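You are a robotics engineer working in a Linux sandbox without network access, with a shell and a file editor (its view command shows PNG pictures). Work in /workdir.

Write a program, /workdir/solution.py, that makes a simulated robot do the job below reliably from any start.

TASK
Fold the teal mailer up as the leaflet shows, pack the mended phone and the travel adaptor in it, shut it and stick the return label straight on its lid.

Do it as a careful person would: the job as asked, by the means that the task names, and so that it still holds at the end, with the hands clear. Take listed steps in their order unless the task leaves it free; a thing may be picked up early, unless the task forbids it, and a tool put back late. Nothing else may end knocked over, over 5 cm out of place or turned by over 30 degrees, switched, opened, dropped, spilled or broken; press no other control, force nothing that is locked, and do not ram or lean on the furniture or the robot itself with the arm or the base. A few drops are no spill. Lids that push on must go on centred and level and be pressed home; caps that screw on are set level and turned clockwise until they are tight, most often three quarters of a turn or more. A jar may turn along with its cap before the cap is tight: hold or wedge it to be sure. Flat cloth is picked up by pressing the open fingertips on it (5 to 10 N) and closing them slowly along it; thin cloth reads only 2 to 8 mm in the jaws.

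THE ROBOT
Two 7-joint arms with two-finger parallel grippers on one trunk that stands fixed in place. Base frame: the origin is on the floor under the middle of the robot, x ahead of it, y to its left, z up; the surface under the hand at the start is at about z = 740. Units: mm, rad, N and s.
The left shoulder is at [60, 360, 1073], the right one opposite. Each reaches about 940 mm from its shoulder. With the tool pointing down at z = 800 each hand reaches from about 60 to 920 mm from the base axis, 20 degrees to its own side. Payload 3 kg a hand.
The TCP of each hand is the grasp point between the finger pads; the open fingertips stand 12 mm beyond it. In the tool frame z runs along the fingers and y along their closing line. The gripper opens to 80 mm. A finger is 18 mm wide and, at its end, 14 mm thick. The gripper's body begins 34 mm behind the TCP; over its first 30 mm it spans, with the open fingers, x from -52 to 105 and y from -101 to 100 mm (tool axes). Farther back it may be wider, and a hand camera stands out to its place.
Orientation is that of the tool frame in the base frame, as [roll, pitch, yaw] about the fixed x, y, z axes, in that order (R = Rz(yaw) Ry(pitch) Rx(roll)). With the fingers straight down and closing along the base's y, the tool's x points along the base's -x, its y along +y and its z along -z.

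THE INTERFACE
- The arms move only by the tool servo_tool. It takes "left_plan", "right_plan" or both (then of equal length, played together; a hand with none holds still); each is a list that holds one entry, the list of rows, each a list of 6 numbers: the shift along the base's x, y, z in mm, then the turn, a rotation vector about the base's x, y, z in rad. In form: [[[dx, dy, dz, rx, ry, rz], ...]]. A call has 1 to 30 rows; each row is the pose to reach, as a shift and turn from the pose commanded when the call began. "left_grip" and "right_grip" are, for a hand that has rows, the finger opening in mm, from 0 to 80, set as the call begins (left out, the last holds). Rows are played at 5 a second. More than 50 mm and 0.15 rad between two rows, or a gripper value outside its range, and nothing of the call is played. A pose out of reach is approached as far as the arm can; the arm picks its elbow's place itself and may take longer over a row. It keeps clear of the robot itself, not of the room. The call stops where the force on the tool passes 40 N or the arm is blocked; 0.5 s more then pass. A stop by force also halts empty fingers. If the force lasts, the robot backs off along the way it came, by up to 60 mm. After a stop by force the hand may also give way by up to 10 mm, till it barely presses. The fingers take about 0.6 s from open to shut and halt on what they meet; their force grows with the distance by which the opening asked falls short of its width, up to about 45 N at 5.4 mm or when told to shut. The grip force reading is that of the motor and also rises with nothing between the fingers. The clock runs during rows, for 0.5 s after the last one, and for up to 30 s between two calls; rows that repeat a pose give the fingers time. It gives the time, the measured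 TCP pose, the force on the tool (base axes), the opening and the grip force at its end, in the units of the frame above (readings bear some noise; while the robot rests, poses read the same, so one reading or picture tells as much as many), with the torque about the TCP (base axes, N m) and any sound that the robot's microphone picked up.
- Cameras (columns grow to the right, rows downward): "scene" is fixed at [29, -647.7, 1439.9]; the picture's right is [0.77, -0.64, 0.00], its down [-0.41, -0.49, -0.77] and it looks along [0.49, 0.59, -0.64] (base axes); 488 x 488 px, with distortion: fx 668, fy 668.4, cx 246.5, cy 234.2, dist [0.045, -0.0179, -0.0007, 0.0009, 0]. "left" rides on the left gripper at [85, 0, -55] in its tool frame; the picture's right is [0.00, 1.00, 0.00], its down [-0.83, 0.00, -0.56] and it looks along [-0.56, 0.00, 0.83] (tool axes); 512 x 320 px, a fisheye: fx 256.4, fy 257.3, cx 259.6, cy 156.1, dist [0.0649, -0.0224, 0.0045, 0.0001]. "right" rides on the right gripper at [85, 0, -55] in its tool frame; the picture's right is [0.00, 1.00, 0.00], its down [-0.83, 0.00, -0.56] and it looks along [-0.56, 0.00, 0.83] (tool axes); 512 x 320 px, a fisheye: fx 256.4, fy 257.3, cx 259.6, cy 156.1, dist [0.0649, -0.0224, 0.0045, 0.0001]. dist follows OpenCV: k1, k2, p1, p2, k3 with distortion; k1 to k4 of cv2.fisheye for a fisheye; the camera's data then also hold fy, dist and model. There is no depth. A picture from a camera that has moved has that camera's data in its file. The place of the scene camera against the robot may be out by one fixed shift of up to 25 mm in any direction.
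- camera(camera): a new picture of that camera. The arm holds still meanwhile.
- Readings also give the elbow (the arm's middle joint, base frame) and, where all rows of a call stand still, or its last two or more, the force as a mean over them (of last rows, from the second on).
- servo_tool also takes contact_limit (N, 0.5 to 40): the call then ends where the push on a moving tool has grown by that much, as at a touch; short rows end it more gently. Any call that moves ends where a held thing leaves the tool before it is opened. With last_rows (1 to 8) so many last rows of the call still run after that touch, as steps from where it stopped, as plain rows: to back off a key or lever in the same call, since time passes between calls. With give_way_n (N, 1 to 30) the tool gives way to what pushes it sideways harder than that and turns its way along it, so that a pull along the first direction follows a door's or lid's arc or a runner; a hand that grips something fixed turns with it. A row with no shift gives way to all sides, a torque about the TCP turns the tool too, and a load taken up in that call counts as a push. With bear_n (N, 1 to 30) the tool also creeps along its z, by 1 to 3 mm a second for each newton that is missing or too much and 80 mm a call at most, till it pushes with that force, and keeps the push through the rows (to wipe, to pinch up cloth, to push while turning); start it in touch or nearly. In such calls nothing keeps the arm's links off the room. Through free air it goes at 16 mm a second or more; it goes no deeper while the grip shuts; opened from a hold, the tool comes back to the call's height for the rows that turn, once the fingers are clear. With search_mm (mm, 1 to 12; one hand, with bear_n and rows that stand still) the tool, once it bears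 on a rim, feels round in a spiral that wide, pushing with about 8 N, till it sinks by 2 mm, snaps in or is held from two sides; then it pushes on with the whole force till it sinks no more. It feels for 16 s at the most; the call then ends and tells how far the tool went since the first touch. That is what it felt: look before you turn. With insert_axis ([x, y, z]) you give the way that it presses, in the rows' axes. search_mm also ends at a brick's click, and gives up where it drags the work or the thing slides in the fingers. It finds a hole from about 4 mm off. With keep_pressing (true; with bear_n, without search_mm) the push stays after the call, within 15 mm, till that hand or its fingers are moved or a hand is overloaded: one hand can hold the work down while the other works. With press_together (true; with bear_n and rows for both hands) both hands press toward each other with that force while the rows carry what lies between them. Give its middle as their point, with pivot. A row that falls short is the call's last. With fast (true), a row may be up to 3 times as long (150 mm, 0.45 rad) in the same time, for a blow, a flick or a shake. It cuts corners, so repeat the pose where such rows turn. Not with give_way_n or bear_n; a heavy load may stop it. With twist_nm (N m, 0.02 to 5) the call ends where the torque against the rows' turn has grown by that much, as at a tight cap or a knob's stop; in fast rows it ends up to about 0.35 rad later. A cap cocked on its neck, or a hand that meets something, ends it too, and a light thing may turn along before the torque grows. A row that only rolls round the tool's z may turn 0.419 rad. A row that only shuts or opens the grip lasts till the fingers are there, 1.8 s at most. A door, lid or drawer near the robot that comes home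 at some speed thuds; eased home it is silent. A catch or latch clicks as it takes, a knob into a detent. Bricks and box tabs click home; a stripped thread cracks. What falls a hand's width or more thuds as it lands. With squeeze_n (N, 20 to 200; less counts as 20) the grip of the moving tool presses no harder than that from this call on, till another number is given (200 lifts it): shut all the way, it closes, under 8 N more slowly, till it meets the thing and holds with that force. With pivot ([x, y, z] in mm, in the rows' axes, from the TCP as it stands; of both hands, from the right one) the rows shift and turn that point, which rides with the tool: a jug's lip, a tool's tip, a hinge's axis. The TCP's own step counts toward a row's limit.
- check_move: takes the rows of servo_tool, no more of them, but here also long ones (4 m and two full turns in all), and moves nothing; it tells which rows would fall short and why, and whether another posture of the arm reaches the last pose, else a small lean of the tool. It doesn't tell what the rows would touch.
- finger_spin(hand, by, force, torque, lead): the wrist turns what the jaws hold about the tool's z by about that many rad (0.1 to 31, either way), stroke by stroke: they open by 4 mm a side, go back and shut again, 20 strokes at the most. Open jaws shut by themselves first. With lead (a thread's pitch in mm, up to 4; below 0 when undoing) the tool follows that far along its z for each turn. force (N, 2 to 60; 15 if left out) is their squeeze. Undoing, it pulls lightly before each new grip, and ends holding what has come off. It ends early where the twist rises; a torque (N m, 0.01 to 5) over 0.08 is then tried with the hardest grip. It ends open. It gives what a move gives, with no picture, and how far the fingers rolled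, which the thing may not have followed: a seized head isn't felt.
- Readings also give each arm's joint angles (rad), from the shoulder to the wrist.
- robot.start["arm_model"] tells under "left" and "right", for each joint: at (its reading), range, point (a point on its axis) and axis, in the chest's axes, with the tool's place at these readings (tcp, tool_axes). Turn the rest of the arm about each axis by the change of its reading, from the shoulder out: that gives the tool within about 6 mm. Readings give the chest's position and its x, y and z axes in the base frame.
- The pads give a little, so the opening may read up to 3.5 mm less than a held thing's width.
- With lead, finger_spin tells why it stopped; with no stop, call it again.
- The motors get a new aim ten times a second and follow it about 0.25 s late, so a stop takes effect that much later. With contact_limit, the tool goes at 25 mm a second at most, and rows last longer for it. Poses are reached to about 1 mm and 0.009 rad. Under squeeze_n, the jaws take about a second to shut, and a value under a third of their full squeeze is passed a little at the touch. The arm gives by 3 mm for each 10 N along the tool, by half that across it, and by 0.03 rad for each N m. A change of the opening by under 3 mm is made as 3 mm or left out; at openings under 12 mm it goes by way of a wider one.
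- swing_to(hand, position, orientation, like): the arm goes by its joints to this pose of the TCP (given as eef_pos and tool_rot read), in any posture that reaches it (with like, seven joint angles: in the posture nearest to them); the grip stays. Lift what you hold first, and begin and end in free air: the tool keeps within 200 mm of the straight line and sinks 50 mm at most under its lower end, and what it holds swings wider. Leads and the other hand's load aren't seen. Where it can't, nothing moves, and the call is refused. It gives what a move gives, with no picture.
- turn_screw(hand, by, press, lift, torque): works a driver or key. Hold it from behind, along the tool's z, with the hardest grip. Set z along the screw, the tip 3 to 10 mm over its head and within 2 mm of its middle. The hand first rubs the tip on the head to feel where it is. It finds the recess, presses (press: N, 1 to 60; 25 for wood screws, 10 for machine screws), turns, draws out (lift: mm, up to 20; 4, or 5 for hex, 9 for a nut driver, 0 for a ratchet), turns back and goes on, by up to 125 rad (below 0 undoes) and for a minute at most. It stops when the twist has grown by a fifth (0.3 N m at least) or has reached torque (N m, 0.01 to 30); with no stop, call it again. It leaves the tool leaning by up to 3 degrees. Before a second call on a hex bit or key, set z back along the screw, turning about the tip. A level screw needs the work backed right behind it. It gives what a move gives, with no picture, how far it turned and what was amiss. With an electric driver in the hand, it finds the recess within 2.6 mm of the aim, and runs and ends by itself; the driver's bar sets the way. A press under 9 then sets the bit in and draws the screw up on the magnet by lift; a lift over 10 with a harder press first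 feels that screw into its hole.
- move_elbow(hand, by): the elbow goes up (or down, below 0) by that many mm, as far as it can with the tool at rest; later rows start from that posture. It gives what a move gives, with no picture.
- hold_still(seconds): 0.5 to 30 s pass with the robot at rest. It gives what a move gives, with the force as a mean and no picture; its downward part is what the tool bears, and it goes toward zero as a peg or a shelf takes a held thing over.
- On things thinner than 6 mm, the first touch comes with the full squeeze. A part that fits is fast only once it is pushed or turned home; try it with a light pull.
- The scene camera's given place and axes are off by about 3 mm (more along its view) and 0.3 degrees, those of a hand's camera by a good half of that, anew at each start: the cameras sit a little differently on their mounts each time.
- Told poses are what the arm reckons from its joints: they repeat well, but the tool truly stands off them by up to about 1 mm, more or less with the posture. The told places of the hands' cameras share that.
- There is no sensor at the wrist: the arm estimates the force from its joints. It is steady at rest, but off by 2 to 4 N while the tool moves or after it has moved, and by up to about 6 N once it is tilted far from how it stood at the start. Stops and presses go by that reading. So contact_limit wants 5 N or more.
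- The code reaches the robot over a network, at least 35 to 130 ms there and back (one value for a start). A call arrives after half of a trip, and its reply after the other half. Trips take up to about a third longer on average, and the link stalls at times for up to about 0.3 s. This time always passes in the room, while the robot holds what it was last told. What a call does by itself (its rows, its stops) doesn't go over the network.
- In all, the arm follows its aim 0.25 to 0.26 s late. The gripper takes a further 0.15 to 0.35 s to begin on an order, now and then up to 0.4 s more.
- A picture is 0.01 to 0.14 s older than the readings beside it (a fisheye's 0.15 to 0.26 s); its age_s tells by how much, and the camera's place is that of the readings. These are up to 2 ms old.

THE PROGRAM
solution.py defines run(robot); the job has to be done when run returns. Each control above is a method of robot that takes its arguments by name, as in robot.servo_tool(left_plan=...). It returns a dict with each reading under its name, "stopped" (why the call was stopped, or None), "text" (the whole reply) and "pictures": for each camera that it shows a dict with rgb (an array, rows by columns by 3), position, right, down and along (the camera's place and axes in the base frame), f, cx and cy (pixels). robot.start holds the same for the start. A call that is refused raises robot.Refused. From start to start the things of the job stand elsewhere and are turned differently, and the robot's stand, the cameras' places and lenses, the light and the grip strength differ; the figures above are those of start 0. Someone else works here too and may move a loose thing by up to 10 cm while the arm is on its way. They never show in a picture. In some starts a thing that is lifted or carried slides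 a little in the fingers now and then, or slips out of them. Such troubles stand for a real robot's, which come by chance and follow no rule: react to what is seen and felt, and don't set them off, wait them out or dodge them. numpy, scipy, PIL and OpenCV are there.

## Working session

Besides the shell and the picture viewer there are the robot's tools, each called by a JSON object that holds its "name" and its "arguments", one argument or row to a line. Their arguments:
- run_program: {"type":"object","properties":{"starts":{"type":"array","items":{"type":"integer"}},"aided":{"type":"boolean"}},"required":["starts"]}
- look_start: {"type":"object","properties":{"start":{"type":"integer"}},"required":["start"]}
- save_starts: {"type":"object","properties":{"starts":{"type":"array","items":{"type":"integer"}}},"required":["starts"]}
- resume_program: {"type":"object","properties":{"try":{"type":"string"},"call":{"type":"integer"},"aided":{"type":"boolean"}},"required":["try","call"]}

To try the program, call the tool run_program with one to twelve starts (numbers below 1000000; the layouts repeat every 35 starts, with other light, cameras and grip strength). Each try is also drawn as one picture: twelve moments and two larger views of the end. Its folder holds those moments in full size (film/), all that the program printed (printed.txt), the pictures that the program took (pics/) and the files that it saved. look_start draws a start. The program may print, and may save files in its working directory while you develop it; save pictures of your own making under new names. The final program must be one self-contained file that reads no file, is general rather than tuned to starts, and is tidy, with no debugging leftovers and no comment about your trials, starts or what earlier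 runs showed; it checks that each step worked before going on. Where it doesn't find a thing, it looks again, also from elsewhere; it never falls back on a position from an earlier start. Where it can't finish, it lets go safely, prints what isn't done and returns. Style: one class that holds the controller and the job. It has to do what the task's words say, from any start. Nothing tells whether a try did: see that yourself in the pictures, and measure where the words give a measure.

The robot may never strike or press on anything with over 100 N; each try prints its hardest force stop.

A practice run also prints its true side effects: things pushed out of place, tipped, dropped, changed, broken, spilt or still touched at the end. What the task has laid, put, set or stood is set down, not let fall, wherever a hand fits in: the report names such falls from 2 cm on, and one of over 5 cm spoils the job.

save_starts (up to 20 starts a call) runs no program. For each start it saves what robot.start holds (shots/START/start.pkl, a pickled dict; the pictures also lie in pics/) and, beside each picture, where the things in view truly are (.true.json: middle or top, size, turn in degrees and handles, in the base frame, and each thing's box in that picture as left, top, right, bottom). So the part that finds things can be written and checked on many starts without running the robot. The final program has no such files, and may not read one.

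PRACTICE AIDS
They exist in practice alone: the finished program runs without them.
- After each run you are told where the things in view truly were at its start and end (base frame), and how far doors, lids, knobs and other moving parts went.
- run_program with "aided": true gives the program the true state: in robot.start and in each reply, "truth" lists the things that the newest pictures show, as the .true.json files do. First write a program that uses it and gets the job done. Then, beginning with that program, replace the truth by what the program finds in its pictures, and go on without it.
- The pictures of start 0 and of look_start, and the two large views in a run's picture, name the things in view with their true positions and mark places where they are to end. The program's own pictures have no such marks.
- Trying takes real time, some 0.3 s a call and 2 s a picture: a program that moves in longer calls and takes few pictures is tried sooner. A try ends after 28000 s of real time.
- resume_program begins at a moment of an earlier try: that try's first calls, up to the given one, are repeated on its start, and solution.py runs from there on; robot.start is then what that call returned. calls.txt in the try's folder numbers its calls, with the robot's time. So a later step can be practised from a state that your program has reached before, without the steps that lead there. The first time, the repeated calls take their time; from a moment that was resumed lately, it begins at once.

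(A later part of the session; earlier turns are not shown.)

```bash
cd /workdir; wc -l src/*.py; cat src/a_head.py src/b_arms.py
```

```text
  177 src/a_head.py
  246 src/b_arms.py
  281 src/c_eyes.py
  359 src/d_scene.py
  727 src/e_job.py
 1790 total
"""Folds the teal mailer, packs the phone and the adaptor, shuts it and sticks the label on.

Lengths are in mm and angles in degrees. Poses are 4 x 4 matrices. The mailer's own frame has
its origin on the table under the middle of its base, x to its right and y toward its lid.
"""
from contextlib import suppress
from heapq import heappop, heappush
from itertools import product
from types import SimpleNamespace

import cv2
import numpy as np
from numpy.linalg import inv, norm
from scipy.ndimage import map_coordinates
from scipy.spatial.transform import Rotation

SIDE = {'left': -1, 'right': 1}
OTHER = {'left': 'right', 'right': 'left'}


def vec(*values):
    return np.array(values, float)


def sind(angle):
    return np.sin(np.radians(angle))


def cosd(angle):
    return np.cos(np.radians(angle))


def wrap(angle):
    return (angle + 180) % 360 - 180


def at(x=0, y=0, z=0):
    pose = np.eye(4)
    pose[:3, 3] = x, y, z
    return pose


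def turn(rotation_vector):
    pose = np.eye(4)
    pose[:3, :3] = cv2.Rodrigues(np.radians(vec(*rotation_vector)))[0]
    return pose


def rx(angle):
    return turn((angle, 0, 0))


def ry(angle):
    return turn((0, angle, 0))


def rz(angle):
    return turn((0, 0, angle))


def flat(x, y, yaw):
    return at(x, y) @ rz(yaw)


def yaw_of(pose):
    return np.degrees(np.arctan2(pose[..., 1, 0], pose[..., 0, 0]))


def apply(pose, points):
    """Carries 2D or 3D points by a pose, or by a stack of poses."""
    n = np.shape(points)[-1]
    moved = points @ np.swapaxes(pose[..., :n, :n], -1, -2)
    return moved + (pose[:n, 3] if pose.ndim == 2 else pose[:, None, :n, 3])


def step_to(a, b):
    """The shift and the turn (a rotation vector in rad) that lead from pose a to pose b."""
    spin = Rotation.from_matrix(b[:3, :3] @ a[:3, :3].T).as_rotvec()
    return np.r_[b[:3, 3] - a[:3, 3], spin]


def between(a, b, share):
    step = step_to(a, b) * share
    pose = turn(np.degrees(step[3:])) @ a
    pose[:3, 3] = a[:3, 3] + step[:3]
    return pose


def tool(camera, tilt=0):
    """Fingers down with the camera toward this azimuth; tilt raises the view to that side."""
    return rz(camera - 180) @ ry(tilt) @ np.diag([-1.0, 1, -1, 1])


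def put(point, attitude, spot=(0, 0, 12)):
    """The tool pose that brings a spot of the hand (the fingertips) to a point."""
    return at(*point[:3]) @ attitude @ at(*-vec(*spot))


def mirror(pose, side):
    """A tool pose at the mailer's right, or its mirror image at the left."""
    return np.diag([side, 1, 1, 1.0]) @ pose @ np.diag([1, side, 1, 1.0])


def loop(corners, step=6):
    """Points along a polygon, counterclockwise."""
    corners = np.array(corners, float)
    if cv2.contourArea(corners.astype(np.float32), True) < 0:
        corners = corners[::-1]
    return np.vstack([np.linspace(a, b, int(norm(b - a) / step) + 2)[:-1]
                      for a, b in zip(corners, np.roll(corners, -1, 0))])


def rect(x0, x1, y0, y1):
    return [(x0, y0), (x1, y0), (x1, y1), (x0, y1)]


def rounded(hx, hy, r):
    return [((hx - r) * np.sign(cosd(q + 45)) + r * cosd(q + a),
             (hy - r) * np.sign(sind(q + 45)) + r * sind(q + a))
            for q in range(0, 360, 90) for a in (0, 45, 90)]


def raised(points, z):
    return np.c_[points, np.full(len(points), z)]


def gap(points, pose, half):
    """How far points lie outside a rectangle on the table (below 0 inside it)."""
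    q = np.abs(apply(inv(pose), points)) - half
    return norm(np.maximum(q, 0), axis=-1) + np.minimum(q.max(-1), 0)


def blank_panels():
    """Each panel of the blank: its parent, a point and the axis of its crease, its outline."""
    def both(half):
        return half + [(-x, y) for x, y in half[::-1]]

    ear = [(84.9, 54.7), (129, 54.7), (132.4, 58), (132.4, 97), (106.5, 111.3), (84.9, 113)]
    wing = [(76.9, 117), (85, 118), (100, 126), (115, 141), (130, 160), (130, 189), (76.9, 206)]
    inner = [(158.1, -48.5), (219.5, -45.5), (219.5, 45.5), (158.1, 48.5)]
    panels = {
        'base': (None, (0, 0), (0, 0), rect(-88.3, 88.3, -51.5, 51.5)),
        'front': ('base', (0, -51.5), (-1, 0),
                  both([(85, -51.5), (85, -114), (11, -114), (8, -106), (2, -103)])),
        'back': ('base', (0, 51.5), (1, 0), rect(-85, 85, 51.5, 114.5)),
        'lid': ('back', (0, 114.5), (1, 0), rect(-77, 77, 114.5, 214.1)),
        'flap': ('lid', (0, 214.1), (1, 0),
                 both([(71.5, 214.1), (71.5, 245), (68, 257), (59, 266.5), (46, 270)]))}
    for hand, side in SIDE.items():
        for name, parent, crease, outline in (
                ('front ear', 'front', 84.9, np.multiply(ear, (1, -1))),
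                ('back ear', 'back', 84.9, ear),
                ('wing', 'lid', 76.9, wing),
                ('outer', 'base', 88.3, rect(88.3, 151.3, -53, 53)),
                ('top', hand + ' outer', 151.3, rect(151.3, 158.1, -48.5, 48.5)),
                ('inner', hand + ' top', 158.1, inner)):
            panels[f'{hand} {name}'] = (parent, (side * crease, 0), (0, -side),
                                        np.multiply(outline, (side, 1)))
    return {name: (parent, vec(*point, 0), vec(*axis, 0), loop(outline))
            for name, (parent, point, axis, outline) in panels.items()}


PANELS = blank_panels()
BLANK = np.vstack([panel[3] for panel in PANELS.values()])
# The outline of a hand and its camera, seen along the fingers.
HAND = [(-28, -102), (28, -102), (28, -20), (107, -20), (107, 20), (28, 20), (28, 102), (-28, 102)]
# The loose things: half sizes, corner radius, height of the top, and the colour they show by.
THINGS = {'phone': (vec(28.5, 60), 8, 16, 'orange'),
          'adaptor': (vec(21, 23), 4, 22, 'bright'),
          'label': (vec(44, 32), 1, 75.3, 'bright')}


class Trouble(Exception):
    """A step did not work."""


class MailerJob:
    """Controls the robot and does the job."""

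    TABLE = 740
    CELL = 3

    def __init__(self, robot):
        self.robot = robot
        self.last = robot.start
        self.arm_model = robot.start.get('arm_model')
        self.chest = at(*robot.start['chest position'])
        self.chest[:3, :3] = np.transpose(robot.start['chest axes'])
        self.aim = {hand: self.pose(hand) for hand in SIDE}
        self.mount = {hand: np.eye(4) for hand in SIDE}
        self.grid = np.stack(np.meshgrid(np.arange(200.0, 1050, self.CELL),
                                         np.arange(-600.0, 780, self.CELL), indexing='ij'), -1)
        self.box = at(z=self.TABLE)
        self.folds = {}
        self.things = {}
        self.travel_height = 950
        self.clicked = False
        self.clamp_height = None
        self.holder = None
        self.label_hand = None
        self.label_slant = 42

    # ---------------------------------------------------------------- moving

    def pose(self, hand):
        pose = at(*self.last[hand + '_eef_pos'])
        pose[:3, :3] = Rotation.from_euler('xyz', self.last[hand + '_tool_rot']).as_matrix()
        return pose

    def here(self, hand):
        """The pose that a hand was last sent to, in the mailer's frame."""
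        return inv(self.box) @ self.aim[hand]

    def force(self, hand):
        return vec(*self.last[hand + '_ft_force'])

    def width(self, hand):
        return self.last[hand + '_width']

    def rows_along(self, paths, step, turn_step):
        """Cuts the hands' paths into rows that keep in step and slow down at the end."""
        count = max(len(path) for path in paths.values())
        paths = {hand: [self.aim[hand]] + path + path[-1:] * (count - len(path))
                 for hand, path in paths.items()}
        legs = np.array([[step_to(a, b) for a, b in zip(path, path[1:])]
                         for path in paths.values()])
        lengths = norm(legs[..., :3], axis=2).max(0)
        angles = np.degrees(norm(legs[..., 3:], axis=2).max(0))
        cost = np.maximum(np.maximum(lengths / step, angles / turn_step), 1e-6)
        marks = np.r_[0, np.cumsum(cost)]
        tail = vec(0, 0.12, 0.42, 1.02) if lengths[-1] / cost[-1] > 12 else vec(0)
        tail = marks[-1] - tail[tail < marks[-1]][::-1]
        rows = []
        for mark in np.r_[np.linspace(0, tail[0], int(tail[0] - 1e-6) + 2)[1:-1], tail]:
            leg = min(np.searchsorted(marks, mark, 'right') - 1, count - 1)
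            rows.append({hand: between(path[leg], path[leg + 1], (mark - marks[leg]) / cost[leg])
                         for hand, path in paths.items()})
        return rows

    def go(self, paths, grips=None, step=45, turn_step=8, hold=0, frame=None, load=False,
           slack=4, **options):
        """Moves hands through poses (in the mailer's frame unless another is given).

        With load, the call's stop for a thing that has left the jaws raises Trouble; so does an
        end more than slack short of the last pose.
        """
        frame = self.box if frame is None else frame
        paths = {hand: list(frame @ np.reshape(path, (-1, 4, 4))) for hand, path in paths.items()}
        rows = self.rows_along(paths, step, turn_step)
        rows += rows[-1:] * hold
        restarts = 0
        while rows:
            count = 20 if len(rows) > 30 else len(rows)
            plans = {hand: np.array([step_to(self.aim[hand], row[hand]) for row in rows[:count]])
                     for hand in paths}
            far = np.max([norm(plan[:, 3:], axis=1) for plan in plans.values()], 0) > 2.9
            count = max(far.argmax(), 1) if far.any() else count
            self.last = self.robot.servo_tool(
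                **{hand + '_plan': [plan[:count].tolist()] for hand, plan in plans.items()},
                **{hand + '_grip': grip for hand, grip in (grips or {}).items()}, **options)
            stopped, short = self.last['stopped'], 'out of reach' in self.last['text']
            self.clicked |= 'click' in self.last['text']
            for hand in paths:
                astray = stopped or short or 'bear_n' in options
                self.aim[hand] = self.pose(hand) if astray else rows[count - 1][hand]
            misses = [max(norm(step_to(self.aim[hand], row[hand]) * vec(1, 1, 1, 90, 90, 90))
                          for hand in paths) for row in rows[:count]]
            if stopped and 'held thing' in stopped and not load and restarts < 4:
                restarts, count = restarts + 1, np.argmin(misses)
            elif stopped and 'contact_limit' in options:
                return
            elif stopped or (short and misses[-1] > slack):
                raise Trouble(stopped or 'a pose is out of reach')
            rows = rows[count:]

    def move(self, hand, path, grip=None, **options):
        self.go({hand: path}, None if grip is None else {hand: grip}, **options)

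    def jaws(self, hand, grip, hold=3):
        """Opens or shuts a hand. The robot then gives up a push of that hand, so its aim is read anew."""
        self.move(hand, self.here(hand), grip, hold=hold)
        if norm(self.force(hand)) < 5 and norm(step_to(self.aim[hand], self.pose(hand))[:3]) > 2.5:
            self.aim[hand] = self.pose(hand)

    def lift(self, hand, by, grip=None, **options):
        self.move(hand, at(z=by) @ self.here(hand), grip, **options)

    def withdraw(self, hand, by):
        self.move(hand, self.here(hand) @ at(z=-by))

    def rise(self, hand, height):
        if self.aim[hand][2, 3] < height - 1:
            self.lift(hand, height - self.aim[hand][2, 3])

    # ---------------------------------------------------------------- postures

    def links(self, hand, joints):
        """For many sets of joint angles: the tool's place and axes, the joints' points and axes."""
        model, points, axes = self.arm_model[hand], [], []
        chain = np.tile(self.chest, (len(joints), 1, 1))
        for angle, rest, point, axis in zip(joints.T, model['at'], np.array(model['point']),
                                            np.array(model['axis'])):
            points.append(chain[:, :3, :3] @ point + chain[:, :3, 3])
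            axes.append(chain[:, :3, :3] @ axis)
            link = np.tile(np.eye(4), (len(joints), 1, 1))
            link[:, :3, :3] = Rotation.from_rotvec(np.outer(angle - rest, axis)).as_matrix()
            link[:, :3, 3] = point - link[:, :3, :3] @ point
            chain = chain @ link
        return (chain[:, :3, :3] @ model['tcp'] + chain[:, :3, 3],
                chain[:, :3, :3] @ np.transpose(model['tool_axes']),
                np.stack(points, 1), np.stack(axes, 1))

    def track(self, hand, joints, pose, rounds):
        """Draws many sets of joint angles toward a tool pose; gives them and their misses."""
        for _ in range(rounds):
            place, attitude, points, axes = self.links(hand, joints)
            miss = np.c_[(pose[:3, 3] - place) / 400,
                         Rotation.from_matrix(pose[:3, :3] @ attitude.swapaxes(1, 2)).as_rotvec()]
            effect = np.concatenate([np.cross(axes, place[:, None] - points) / 400, axes], 2)
            damped = effect.swapaxes(1, 2) @ effect + 1e-3 * np.eye(6)
            change = (effect @ np.linalg.solve(damped, miss[..., None]))[..., 0]
            joints = joints + change / np.maximum(1, np.abs(change).max(1, keepdims=True) / 0.4)
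        return joints, norm(miss, axis=1)

    def arm_balls(self, hand, joints):
        """Middles of balls along an arm from its elbow to its hand."""
        place, attitude, points, axes = self.links(hand, joints)
        elbow, wrist, along = points[:, 3], points[:, 4], attitude[:, :, 2]
        return np.stack([elbow, (elbow + wrist) / 2, (elbow + 3 * wrist) / 4, wrist,
                         wrist - 70 * axes[:, 5], wrist - 45 * axes[:, 5] + (elbow - wrist) / 3,
                         place - 235 * along, place - 150 * along], 1)

    def postures_for(self, hand, path):
        """Joint angles from which an arm can follow a path, with their scores, the best first.

        Good ones keep off the joints' ends, the other arm and the table, with the elbow outside.
        """
        low, high = np.transpose(self.arm_model[hand]['range'])
        now = vec(*self.last[hand + '_joint angles'])
        scatter = np.random.default_rng(0).normal(0, 1, (150, 7)) * (1, 0.6, 1, 0.2, 0.9, 0.5, 1.6)
        joints = np.vstack([now, vec(0.3, 0.2, 0.1, 2.2, 0, 0.7, -0.7) + scatter])
        joints = self.track(hand, joints, path[0], 30)[0]
        first = joints = (joints - (low + high) / 2 + np.pi) % (2 * np.pi) - np.pi + (low + high) / 2
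        other = self.arm_balls(OTHER[hand], np.array([self.last[OTHER[hand] + '_joint angles']]))[0]
        margin, outside, free = (np.full(len(joints), enough) for enough in (0.4, 330.0, 60.0))
        for a, b in zip(path[:1] + path, path):
            step = step_to(a, b)
            count = int(max(norm(step[:3]) / 40, np.degrees(norm(step[3:])) / 8)) + 1
            for k in range(count):
                joints, miss = self.track(hand, joints, between(a, b, (k + 1) / count), 3)
                balls = self.arm_balls(hand, joints)
                room = np.minimum(joints - low - 0.35 * np.eye(7)[3], high - joints).min(1)
                margin = np.minimum(margin, room - 20 * np.maximum(miss - 0.005, 0))
                sideways = -SIDE[hand] * balls[:, 0, 1]
                outside = np.min([outside, sideways, 880 - sideways, balls[:, 0, 2] - 850], 0)
                free = np.min([free, norm(balls[:, :, None] - other, axis=3).min((1, 2)) - 110,
                               balls[:, :6, 2].min(1) - self.TABLE - 65], 0)
        score = margin + outside / 600 + free / 100 - 0.03 * norm(first - now, axis=1)
        ranking = []
        for k in np.argsort(-score):
            if all(norm(first[k] - posture) > 1.3 for posture, _ in ranking):
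                ranking.append((first[k], score[k]))
        return ranking

    def can_follow(self, hand, path):
        rows = [step_to(self.aim[hand], pose).tolist() for pose in path[:30]]
        with suppress(self.robot.Refused):
            return 'short' not in self.robot.check_move(**{hand + '_plan': [rows]})['text']
        return True

    def swing(self, hand, pose, posture, splits=0):
        """Takes a hand to a pose in free air by the arm's joints; tells whether there was a way.

        With splits, a swing that is refused as a whole is made in halves.
        """
        try:
            self.last = self.robot.swing_to(
                hand=hand, position=pose[:3, 3].tolist(), like=posture.tolist(),
                orientation=Rotation.from_matrix(pose[:3, :3]).as_euler('xyz').tolist())
        except self.robot.Refused:
            if not splits:
                return False
            halfway = (posture[None] + self.last[hand + '_joint angles']) / 2
            via = at(30, 0, 20) @ between(self.aim[hand], pose, 0.5)
            via[:3, :3] = self.links(hand, halfway)[1][0]
            return (self.swing(hand, via, self.track(hand, halfway, via, 10)[0][0], splits - 1)
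                    and self.swing(hand, pose, posture, splits - 1))
        self.aim[hand] = self.pose(hand)
        if self.last['stopped']:
            raise Trouble(self.last['stopped'])
        return True

    def poise(self, hand, path, height):
        """Takes a hand above a path (base frame); tells whether the arm can follow it from there."""
        top = at(z=max(height - path[0][2, 3], 0)) @ path[0]
        self.rise(hand, height)
        tried = []
        for out, splits in ((0, 0), (100, 0), (200, 0), (0, 2), (100, 2), (200, 2), (50, 3)):
            stage = at(0, -SIDE[hand] * out, out / 4) @ top
            ranking = self.postures_for(hand, [stage, top] + path)
            for posture, score in ranking[:2]:
                if score > ranking[0][1] - 0.3 and self.swing(hand, stage, posture, splits):
                    if self.can_follow(hand, [top] + path):
                        return True
                    tried.append((score, stage, posture))
            if len(tried) > 1:
                self.swing(hand, *max(tried, key=lambda choice: choice[0])[1:], 2)
                break
        return False

    def reach(self, hand, path, grip=None, height=None, frame=None):
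        """Takes a hand from above to the first pose of a path, in a posture that suits all of it."""
        height = height or self.travel_height
        path = list((self.box if frame is None else frame) @ np.array(path))
        self.poise(hand, path, height)
        self.move(hand, [at(z=max(height - path[0][2, 3], 0)) @ path[0], path[0]], grip,
                  frame=np.eye(4))

    def home(self, hand):
        """Puts a hand out of the way on its own side."""
        y = self.box[1, 3] / 2 - SIDE[hand] * 300
        self.reach(hand, [at(540, y, 980) @ tool(180)], frame=np.eye(4))
```

```bash
cd /workdir; cat src/e_job.py | head -430
```

```text
    # ---------------------------------------------------------------- holding the mailer

    def look(self, hand, **changes):
        """Measures the mailer with a free hand's camera, from that hand's side.

        Folds that have just been made are given as (likely angle, doubt); side_ is that side.
        """
        changes = {name.replace('side_', hand + '_').replace('_', ' '): value
                   for name, value in changes.items()}
        for place in (at(115, 15, 240), at(130, 50, 280), at(100, -10, 260)):
            self.reach(hand, [mirror(place @ tool(0, 8), SIDE[hand])], 80)
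            if self.measure([self.picture(hand)], changes):
                return
        raise Trouble('the mailer does not look as it should')

    def demand(self, name, low, high):
        if not low <= self.folds[name] <= high:
            raise Trouble(f'the {name} panel stands at {self.folds[name]:.0f} degrees')

    def check_pinch(self, hand, low=1.2, high=5.5):
        if not low < self.width(hand) < high:
            raise Trouble(f'the {hand} hand has missed the card')

    def pin(self, hand, pose, force):
        """Presses the card onto the table with shut fingertips."""
        self.reach(hand, [at(z=9) @ pose], 0)
        free = self.force(hand)[2]
        self.move(hand, at(z=-1.5) @ pose, step=3)
        deeper = np.clip((force - self.force(hand)[2] + free) / 3, 0, 5)
        self.move(hand, at(z=-1.5 - deeper) @ pose, step=1.5)

    @staticmethod
    def on_front(x, angle, up, camera=0, lean=0):
        """A grip on the front wall at that angle, x toward the left and up from its crease."""
        return (at(0, -51.5, 1.5) @ rz(180) @ rx(angle) @ at(x, up) @ rx(-90) @ ry(lean)
                @ tool(camera))

    def front_grip(self, hand, x, lean, up=46, angle=90):
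        return mirror(self.on_front(x, angle, up, lean=lean), -SIDE[hand])

    def hold_front(self, hand, x=58, lean=17, up=46, then=()):
        """Sees to it that this hand, and it alone, pinches the front wall from above."""
        if self.holder == hand:
            return
        leaning = self.folds['front'] < 78
        grip = self.front_grip(hand, x, lean, up, 90 - 2 * leaning)
        wide = at(y=-14 * leaning) @ grip
        self.reach(hand, [at(z=50) @ wide, grip, *then], 66 if leaning else 38)
        self.move(hand, at(z=-4) @ wide, step=20)
        free = self.force(hand)[2]
        self.move(hand, [at(z=-2) @ wide, at(z=-1) @ grip], 0, step=5, hold=2)
        for _ in range(3):
            push = self.force(hand)[2] - free
            if push < 7 and self.width(hand) < 5:
                break
            self.lift(hand, push / 3 + 2, 0, hold=3)
            self.jaws(hand, 6)
            self.move(hand, at(z=-1) @ grip, step=3)
            self.jaws(hand, 0)
        self.check_pinch(hand)
        self.let_go(OTHER[hand])
        self.holder, self.folds['front'] = hand, 90

    def release(self, hand, opening):
        """Opens from a hard pinch. Card can cling to a pad then; a gentle pinch mostly frees it."""
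        held = self.width(hand)
        for spare in (-0.2, 0.3, -0.5, 0.5):
            self.jaws(hand, held + 12)
            self.jaws(hand, max(held + spare, 0))
            if 2 < self.last[hand + '_grasp_force'] < 25:
                break
        self.jaws(hand, opening)

    def part(self, hand, opening, away):
        """Lets go of the card and moves away; the jaws then feel whether it has come along."""
        grip = self.here(hand)
        for _ in range(6):
            self.release(hand, opening)
            self.move(hand, away, step=15)
            self.jaws(hand, 0)
            if self.width(hand) < 1.2:
                return
            self.move(hand, grip, step=10)
        raise Trouble(f'the card clings to the {hand} hand')

    def let_go(self, hand):
        if self.holder == hand:
            self.part(hand, 26, at(0, -8, 38) @ self.here(hand))
            self.holder = None
            self.move(hand, at(0, -32, 32) @ self.here(hand))

    def shift_to(self, x, y):
        """The motion, in its own frame, that sets the mailer square at a place."""
        return inv(self.box) @ at(x, y, self.TABLE) @ rz(-90)

    def drag(self, hand, y):
        shift = self.shift_to(530, y)
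        self.move(hand, shift @ self.here(hand), step=20, load=True)
        self.box = self.box @ shift

    @staticmethod
    def prod(hand, x, y, z, front=0, out=0):
        """Fingertips at a point on that hand's side, leaning to the front and outward."""
        return mirror(put((x, y, z), ry(out) @ rx(front) @ tool(270)), SIDE[hand])

    # ---------------------------------------------------------------- folding

    def fold_front(self):
        """Takes the front wall where it reaches over the edge and creases it."""
        hand = 'right'

        def grip(angle):
            return self.on_front(-50, angle, 47, 180)

        def under(out, z):
            return put((50, -114 - out, 1.5 + z), at(*-grip(50)[:3, 3]) @ grip(50), (0, 22, -10))

        self.pin('left', put((-70, 10, 0), tool(0, 30), (-9, 0, 12)), 16)
        self.reach(hand, [under(30, 60), under(30, -7), grip(50), grip(115)], 44)
        self.move(hand, under(30, -7), step=20, slack=10)
        self.move(hand, under(2, -7), step=20)
        self.move(hand, grip(50), step=10)
        self.jaws(hand, 10)
        self.lift('left', 3)
        self.jaws(hand, 0)
        self.check_pinch(hand)
        self.home('left')
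        self.move(hand, [grip(a) for a in range(49, 125, 5)], turn_step=6)
        self.move(hand, [grip(a) for a in range(120, 79, -10)])
        self.move(hand, at(y=50) @ grip(80))
        self.box = self.box @ at(y=50)
        self.move(hand, [grip(73), grip(66)])
        self.part(hand, 26, grip(66) @ at(z=-40))
        self.look(hand, front=(56, 12))
        self.demand('front', 35, 90)

    def fold_back(self):
        """Tips the base up about the back wall's crease while the lid stays on the table."""
        hand, other = 'right', 'left'

        def grip(tip, angle, y=0, z=-2):
            return (at(0, y + 51.5, z + 1.5) @ rx(-tip) @ at(0, -51.5, -1.5)
                    @ self.front_grip(hand, 64, 20, angle=angle))

        swing = [grip(*way) for way in ((10, 84, 2), (20, 78, 2), (32, 68, 3), (45, 57, 3),
                                        (58, 46, 4), (70, 36, 4), (82, 26, 4), (95, 15, 4),
                                        (108, 5, 4))]
        press = [grip(*way) for way in ((118, 1, 14), (128, 0, 22), (139, 0, 29))]
        shift = self.shift_to(max(self.edge - 30, 430), self.left_line)
        self.hold_front(hand, 64, 20, then=shift @ np.array([grip(0, 84)] + swing + press))
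        self.move(hand, shift @ grip(0, 84, 0, 0), step=25, load=True)
        self.box = self.box @ shift
        self.pin(other, mirror(put((45, 195, 0), rx(-12) @ tool(0, -20), (9, 0, 12)), -1), 20)
        self.move(hand, swing, step=12, turn_step=6, load=True)
        self.lift(other, 20)
        self.move(other, [at(*way) @ self.here(other) for way in ((-60, 30, 10), (-140, 30, 100))])
        self.home(other)
        self.move(hand, press, step=12, turn_step=6, load=True, slack=35)
        self.last = self.robot.hold_still(seconds=9)
        self.box = self.box @ at(y=25)
        down = [grip(tip, 90 - 0.75 * tip, 0, 8) for tip in range(72, -1, -12)]
        self.move(hand, [grip(130, 4), grip(115, 12), grip(100, 20), grip(85, 29, 0, 3)] + down[:4],
                  step=20, load=True)
        shift = self.shift_to(530, self.left_line)
        self.move(hand, shift @ np.array(down[4:] + [grip(0, 91, 0, -1)]), step=25, load=True)
        self.box = self.box @ shift
        self.travel_height = 1030
        self.look(other, back=(69, 10), lid=(0, 8))
        self.demand('back', 50, 95)

    def fold_ears(self, hand):
        """Turns both ears of a side in, and pushes them on till they stay."""
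        def pinch(end, angle):
            crease = at(0, 51.5 * end, 1.5) @ rx(-2 * (end > 0)) @ at(84.9) @ rz(-end * angle)
            attitude = ry(36) @ tool(0) if end > 0 else ry(3) @ tool(180)
            return mirror(crease @ put((34, 0, 30), attitude), SIDE[hand])

        def push(end, x, z=28):
            return self.prod(hand, x, 3 + 24 * end, z, 12, 20)

        for end, above, opening in ((-1, at(z=55), 30), (1, at(SIDE[hand] * 55, 0, 40), 46)):
            if self.folds[hand + (' back ear' if end > 0 else ' front ear')] > 55:
                continue
            self.reach(hand, [above @ pinch(end, 0)] + [pinch(end, a) for a in (0, 45, 90)]
                       + [push(end, 41)], opening)
            self.move(hand, pinch(end, 0), step=15)
            self.jaws(hand, 0)
            self.check_pinch(hand)
            self.move(hand, [pinch(end, angle) for angle in range(10, 91, 10)], turn_step=6)
            self.release(hand, 26)
            self.move(hand, [push(end, 72), push(end, 41)], step=8, hold=25)
            self.move(hand, [push(end, 74), push(end, 90, 85)], step=20)
        self.look(hand, side_front_ear=(83, 5), side_back_ear=(82, 5))
        self.demand(hand + ' front ear', 55, 110)
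        self.demand(hand + ' back ear', 55, 110)

    def left_ears(self):
        self.hold_front('right', 64, 20)
        self.fold_ears('left')

    def right_ears(self):
        self.hold_front('left')
        self.rise('right', 950)
        self.drag('left', self.right_line)
        self.look('right')
        self.fold_ears('right')

    def raise_side(self, hand):
        """Lifts the mailer a little, slips the fingers under its side flap and creases it up."""
        other, held = OTHER[hand], self.here(OTHER[hand])

        def tips(*ways):
            return [mirror(put(way, rx(40) @ tool(90)), SIDE[hand]) for way in ways]

        if self.folds[hand + ' outer'] > 25:
            return
        self.reach(hand, tips((194, -70, 70), (191, -20, 30), (125, -30, 94)), 0, 900)
        self.go({hand: tips((194, -70, 32)), other: at(0, 15, 62) @ held}, step=15)
        self.move(hand, tips((194, -15, 30), (192, -15, 38)), step=15)
        self.go({hand: tips((190, -30, 42)), other: held}, step=15)
        self.move(hand, tips((183, -30, 52), (168, -30, 68), (148, -30, 84), (125, -30, 94),
                             (104, -30, 96)), step=15, hold=20)
        self.move(hand, tips((131, -30, 96), (165, -30, 80), (175, -85, 80), (175, -85, 150)),
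                  step=25)
        self.jaws(other, 8)
        self.jaws(other, 0)
        self.check_pinch(other)
        self.look(hand, side_outer=(45, 10), side_top=(0, 8))
        self.demand(hand + ' outer', 25, 80)

    def raise_right(self):
        self.hold_front('left')
        self.raise_side('right')

    def clamp_left(self):
        """Gathers the front and back walls upright in the left jaws and presses the mailer down."""
        hand, bear = 'left', dict(bear_n=20, insert_axis=[0, 0, -1])

        def wedge(angle, roll):
            corner = apply(at(-88, 51.5, 1.5) @ rx(angle - 90), vec(0, -38, 50.8))
            return put(corner, rx(-roll) @ mirror(ry(78) @ tool(180), -1), (-9, -45, 0))

        self.hold_front('right', 35, 0)
        self.look(hand)
        self.reach(hand, [at(-50, 0, 8) @ wedge(64, 16), at(z=8) @ wedge(64, 16), wedge(90, 0)], 62)
        self.move(hand, at(z=7) @ wedge(64, 16), step=15)
        self.move(hand, [wedge(a, 16) for a in range(64, 91, 2)] + [wedge(90, 0)],
                  step=3, turn_step=3, hold=3, **bear)
        self.move(hand, at(0, 3, -1.5) @ self.here(hand), 46, hold=6, keep_pressing=True, **bear)
        self.let_go('right')
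        self.look('right', back=(89, 4))
        self.demand('back', 82, 97)
        self.clamp_height = self.pose('left')[2, 3]

    def roll_side(self, hand):
        """Rolls a side flap over the ears and down inside them."""
        def push(x, z, out):
            return self.prod(hand, x, -10, z, 4, out)

        def curl(x, z, out):
            return push(x, z, out) @ at(y=-27 * SIDE[hand])

        over = [curl(*way) for way in ((71, 93, 25), (63, 79, 25), (57, 68, 23), (52, 56, 15),
                                       (50, 42, 7))] + [self.prod(hand, 76, -10, 28)]
        self.reach(hand, [push(225, 45, 35), push(135, 97, 22)] + over, 0)
        self.move(hand, [push(195, 55, 35), push(165, 80, 28), push(135, 95, 22), push(112, 95, 22)],
                  step=15)
        self.jaws(hand, 40)
        self.clicked = False
        self.move(hand, over[:-1], step=6, turn_step=4, contact_limit=16)
        if self.last['stopped']:
            self.move(hand, over[1], step=6, turn_step=4)
            if hand == 'right':
                self.ease_clamp()
            self.move(hand, over[2:-1], step=6, turn_step=4)
        self.folds.update({hand + ' outer': 52, hand + ' top': 35, hand + ' inner': 65})
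        self.move(hand, over[-1], step=6, turn_step=4)
        self.move(hand, self.prod(hand, 82, -10, 27), 24, step=2, hold=3)
        self.pinch_wall(hand)

    def pinch_wall(self, hand):
        """Squeezes a side wall flat. Its tab scrapes over the base, so that can take several goes."""
        for _ in range(6):
            with suppress(Trouble):
                self.move(hand, self.prod(hand, 84.5, -10, 23), step=2, hold=1)
                self.jaws(hand, 0, 4)
            if self.width(hand) < 11.5:
                break
            self.jaws(hand, 26)
        self.check_pinch(hand, 6, 14)

    def seat_tab(self, hand):
        """Presses a wall's tab home with the palm; jaws that just fit keep it over its slot."""
        def press(z, grip=None, step=1.5):
            with suppress(Trouble):
                self.move(hand, self.prod(hand, 84.5, -10, z), grip, step=step, hold=4)

        for opening, step in ((9.5, 8), (9.2, 10), (8.5, 11), (9.8, 12), (7.5, 12), (6, 12)):
            press(23, 14)
            press(13)
            press(21, step=3)
            press(21, opening)
            press(11)
            if not self.clicked:
                press(-6, step=step)
                press(12)
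            press(23, 16, 3)
            if self.clicked:
                press(13)
                press(23, step=3)
                self.lift(hand, 69, 30)
                self.folds.update({f'{hand} {name}': 90 for name in
                                   ('outer', 'top', 'inner', 'front ear', 'back ear')}, back=90)
                return
            self.pinch_wall(hand)
        raise Trouble(f'the {hand} tab does not click home')

    def ease_clamp(self):
        """Lets the front and back walls lean out a little, so that the side wall fits between."""
        height = self.clamp_height + 2.3
        if self.pose('left')[2, 3] < height - 1:
            self.lift('left', max(self.force('left')[2], 0) / 3, hold=2)
            for _ in range(2):
                self.lift('left', height - self.pose('left')[2, 3], hold=2)
            self.aim['left'] = self.pose('left')

    def roll_right(self):
        self.roll_side('right')
        self.ease_clamp()
        self.seat_tab('right')
        clamp = self.here('left')
        self.move('left', at(0, -3, 3) @ clamp, 58, hold=3)
        self.move('left', [at(-30, -3, 12) @ clamp, at(-60, -3, 60) @ clamp])
        self.home('left')
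        self.look('right', side_outer=(90, 8), side_inner=(90, 8))
        self.demand('right outer', 84, 96)

    def raise_left(self):
        self.hold_front('right', up=50)
        self.drag('right', self.left_line)
        self.raise_side('left')

    def roll_left(self):
        self.roll_side('left')
        self.seat_tab('left')
        self.look('left', side_outer=(90, 8), side_inner=(90, 8))
        self.demand('left outer', 84, 96)

    # ---------------------------------------------------------------- packing

    def open_lid(self):
        """Bends the lid back with the hand's body, to make room for packing."""
        def tips(*ways):
            return [put((-40, y, z), ry(-8) @ tool(180)) for y, z in ways]

        self.hold_front('right', up=50)
        self.reach('left', tips((-62, 76), (10, 76), (10, 28)), 0)
        self.move('left', tips((-20, 76), (10, 70), (10, 28)), step=10, hold=20)
        self.move('left', tips((10, 70), (-10, 110)), step=15)
        self.look('left', lid=(-44, 10))
        self.demand('lid', -80, -25)

    def pack(self, name, grips, way, base):
        """Carries a thing into the box and sees that it lies there, base above the table."""
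        way = [at(-170, 0, 50) @ way[0], at(z=60) @ way[0]] + way
        self.carry_thing(name, grips, lambda grip: list(self.box @ np.array(way)))
        self.look('left', lid=(-46, 10))
        for place in (at(-70, -10, 170), at(-40, -20, 190), at(-90, -25, 160)):
            self.reach('left', [place @ tool(180, 5)], 80)
            seen = self.find_thing(name, [self.picture('left')], base,
                                   gap(self.grid, self.box, vec(80, 50)) < 0)
            if seen is not None:
                self.things[name] = seen
                return
        raise Trouble(f'the {name} is not to be seen in the box')

    def pack_phone(self):
        grip = put((-47, 0, 6), ry(-12) @ tool(180))
        self.pack('phone', [rz(a) @ grip for a in (90, 270)],
                  [put((x, 0, z), ry(4) @ tool(180)) for x, z in ((-72, 88), (-50, 74), (-50, 37))], 3)

    def pack_adaptor(self):
        self.pack('adaptor', [put((0, 0, 13), tool(a)) for a in range(0, 360, 90)],
                  [put((-35, 11, z), tool(180)) for z in (85, 50, 33)], 19)

    # ---------------------------------------------------------------- shutting

    @staticmethod
    def lid(angle):
        """The lid's frame (y up the lid, z out of its inside), 0 upright and 90 shut."""
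        return at(0, 51.5, 64.5) @ rx(90 + angle)

    def fold_wing(self, hand, leaning):
        """Sweeps a wing over with one finger from behind and squeezes it onto the lid."""
        crease = at(76.9, 58) @ rz(-90)
        attitude = self.lid(-4) @ crease @ rz(18) @ rx(-90) @ tool(180)
        attitude[:3, 3] = 0
        finger = (0, np.sign(attitude[:3, 1] @ self.lid(-4)[:3, 2]) * 35, 12)

        def tip(angle, out, ahead):
            return mirror(put(apply(self.lid(angle) @ crease, vec(0, out, ahead)), attitude, finger),
                          SIDE[hand])

        path = [tip(leaning, 75, -16), tip(leaning, 33, -16), tip((leaning - 4) / 2, 33, -5)]
        path += [tip(-4, *way) for way in ((33, 5), (24, 22), (8, 32), (-8, 33), (-22, 30))]
        if self.folds[hand + ' wing'] > 55:
            return
        self.reach(hand, path, 56)
        self.move(hand, path[1:4], step=12)
        self.move(hand, path[4:], step=8)
        self.move(hand, tip(-4, -22, 33), 0, hold=40)
        self.jaws(hand, 64)
        self.withdraw(hand, 70)
        self.look(hand, side_wing=(100, 8), lid=(-22, 10))
        self.demand(hand + ' wing', 55, 130)

    def square_wing(self, hand):
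        """Pinches a wing square to the lid."""
        pinch = self.prod(hand, 77, 52, 133, 12)
        self.reach(hand, [at(0, -8, 40) @ pinch, pinch], 44)
        self.move(hand, pinch, step=15)
        self.move(hand, pinch, 0, hold=3)
        self.check_pinch(hand)
        self.release(hand, 44)
        self.move(hand, at(0, -8, 40) @ pinch, step=15)
        self.folds[hand + ' wing'] = 90

    def left_wing(self):
        self.hold_front('right', up=50)
        self.fold_wing('left', -52)
```

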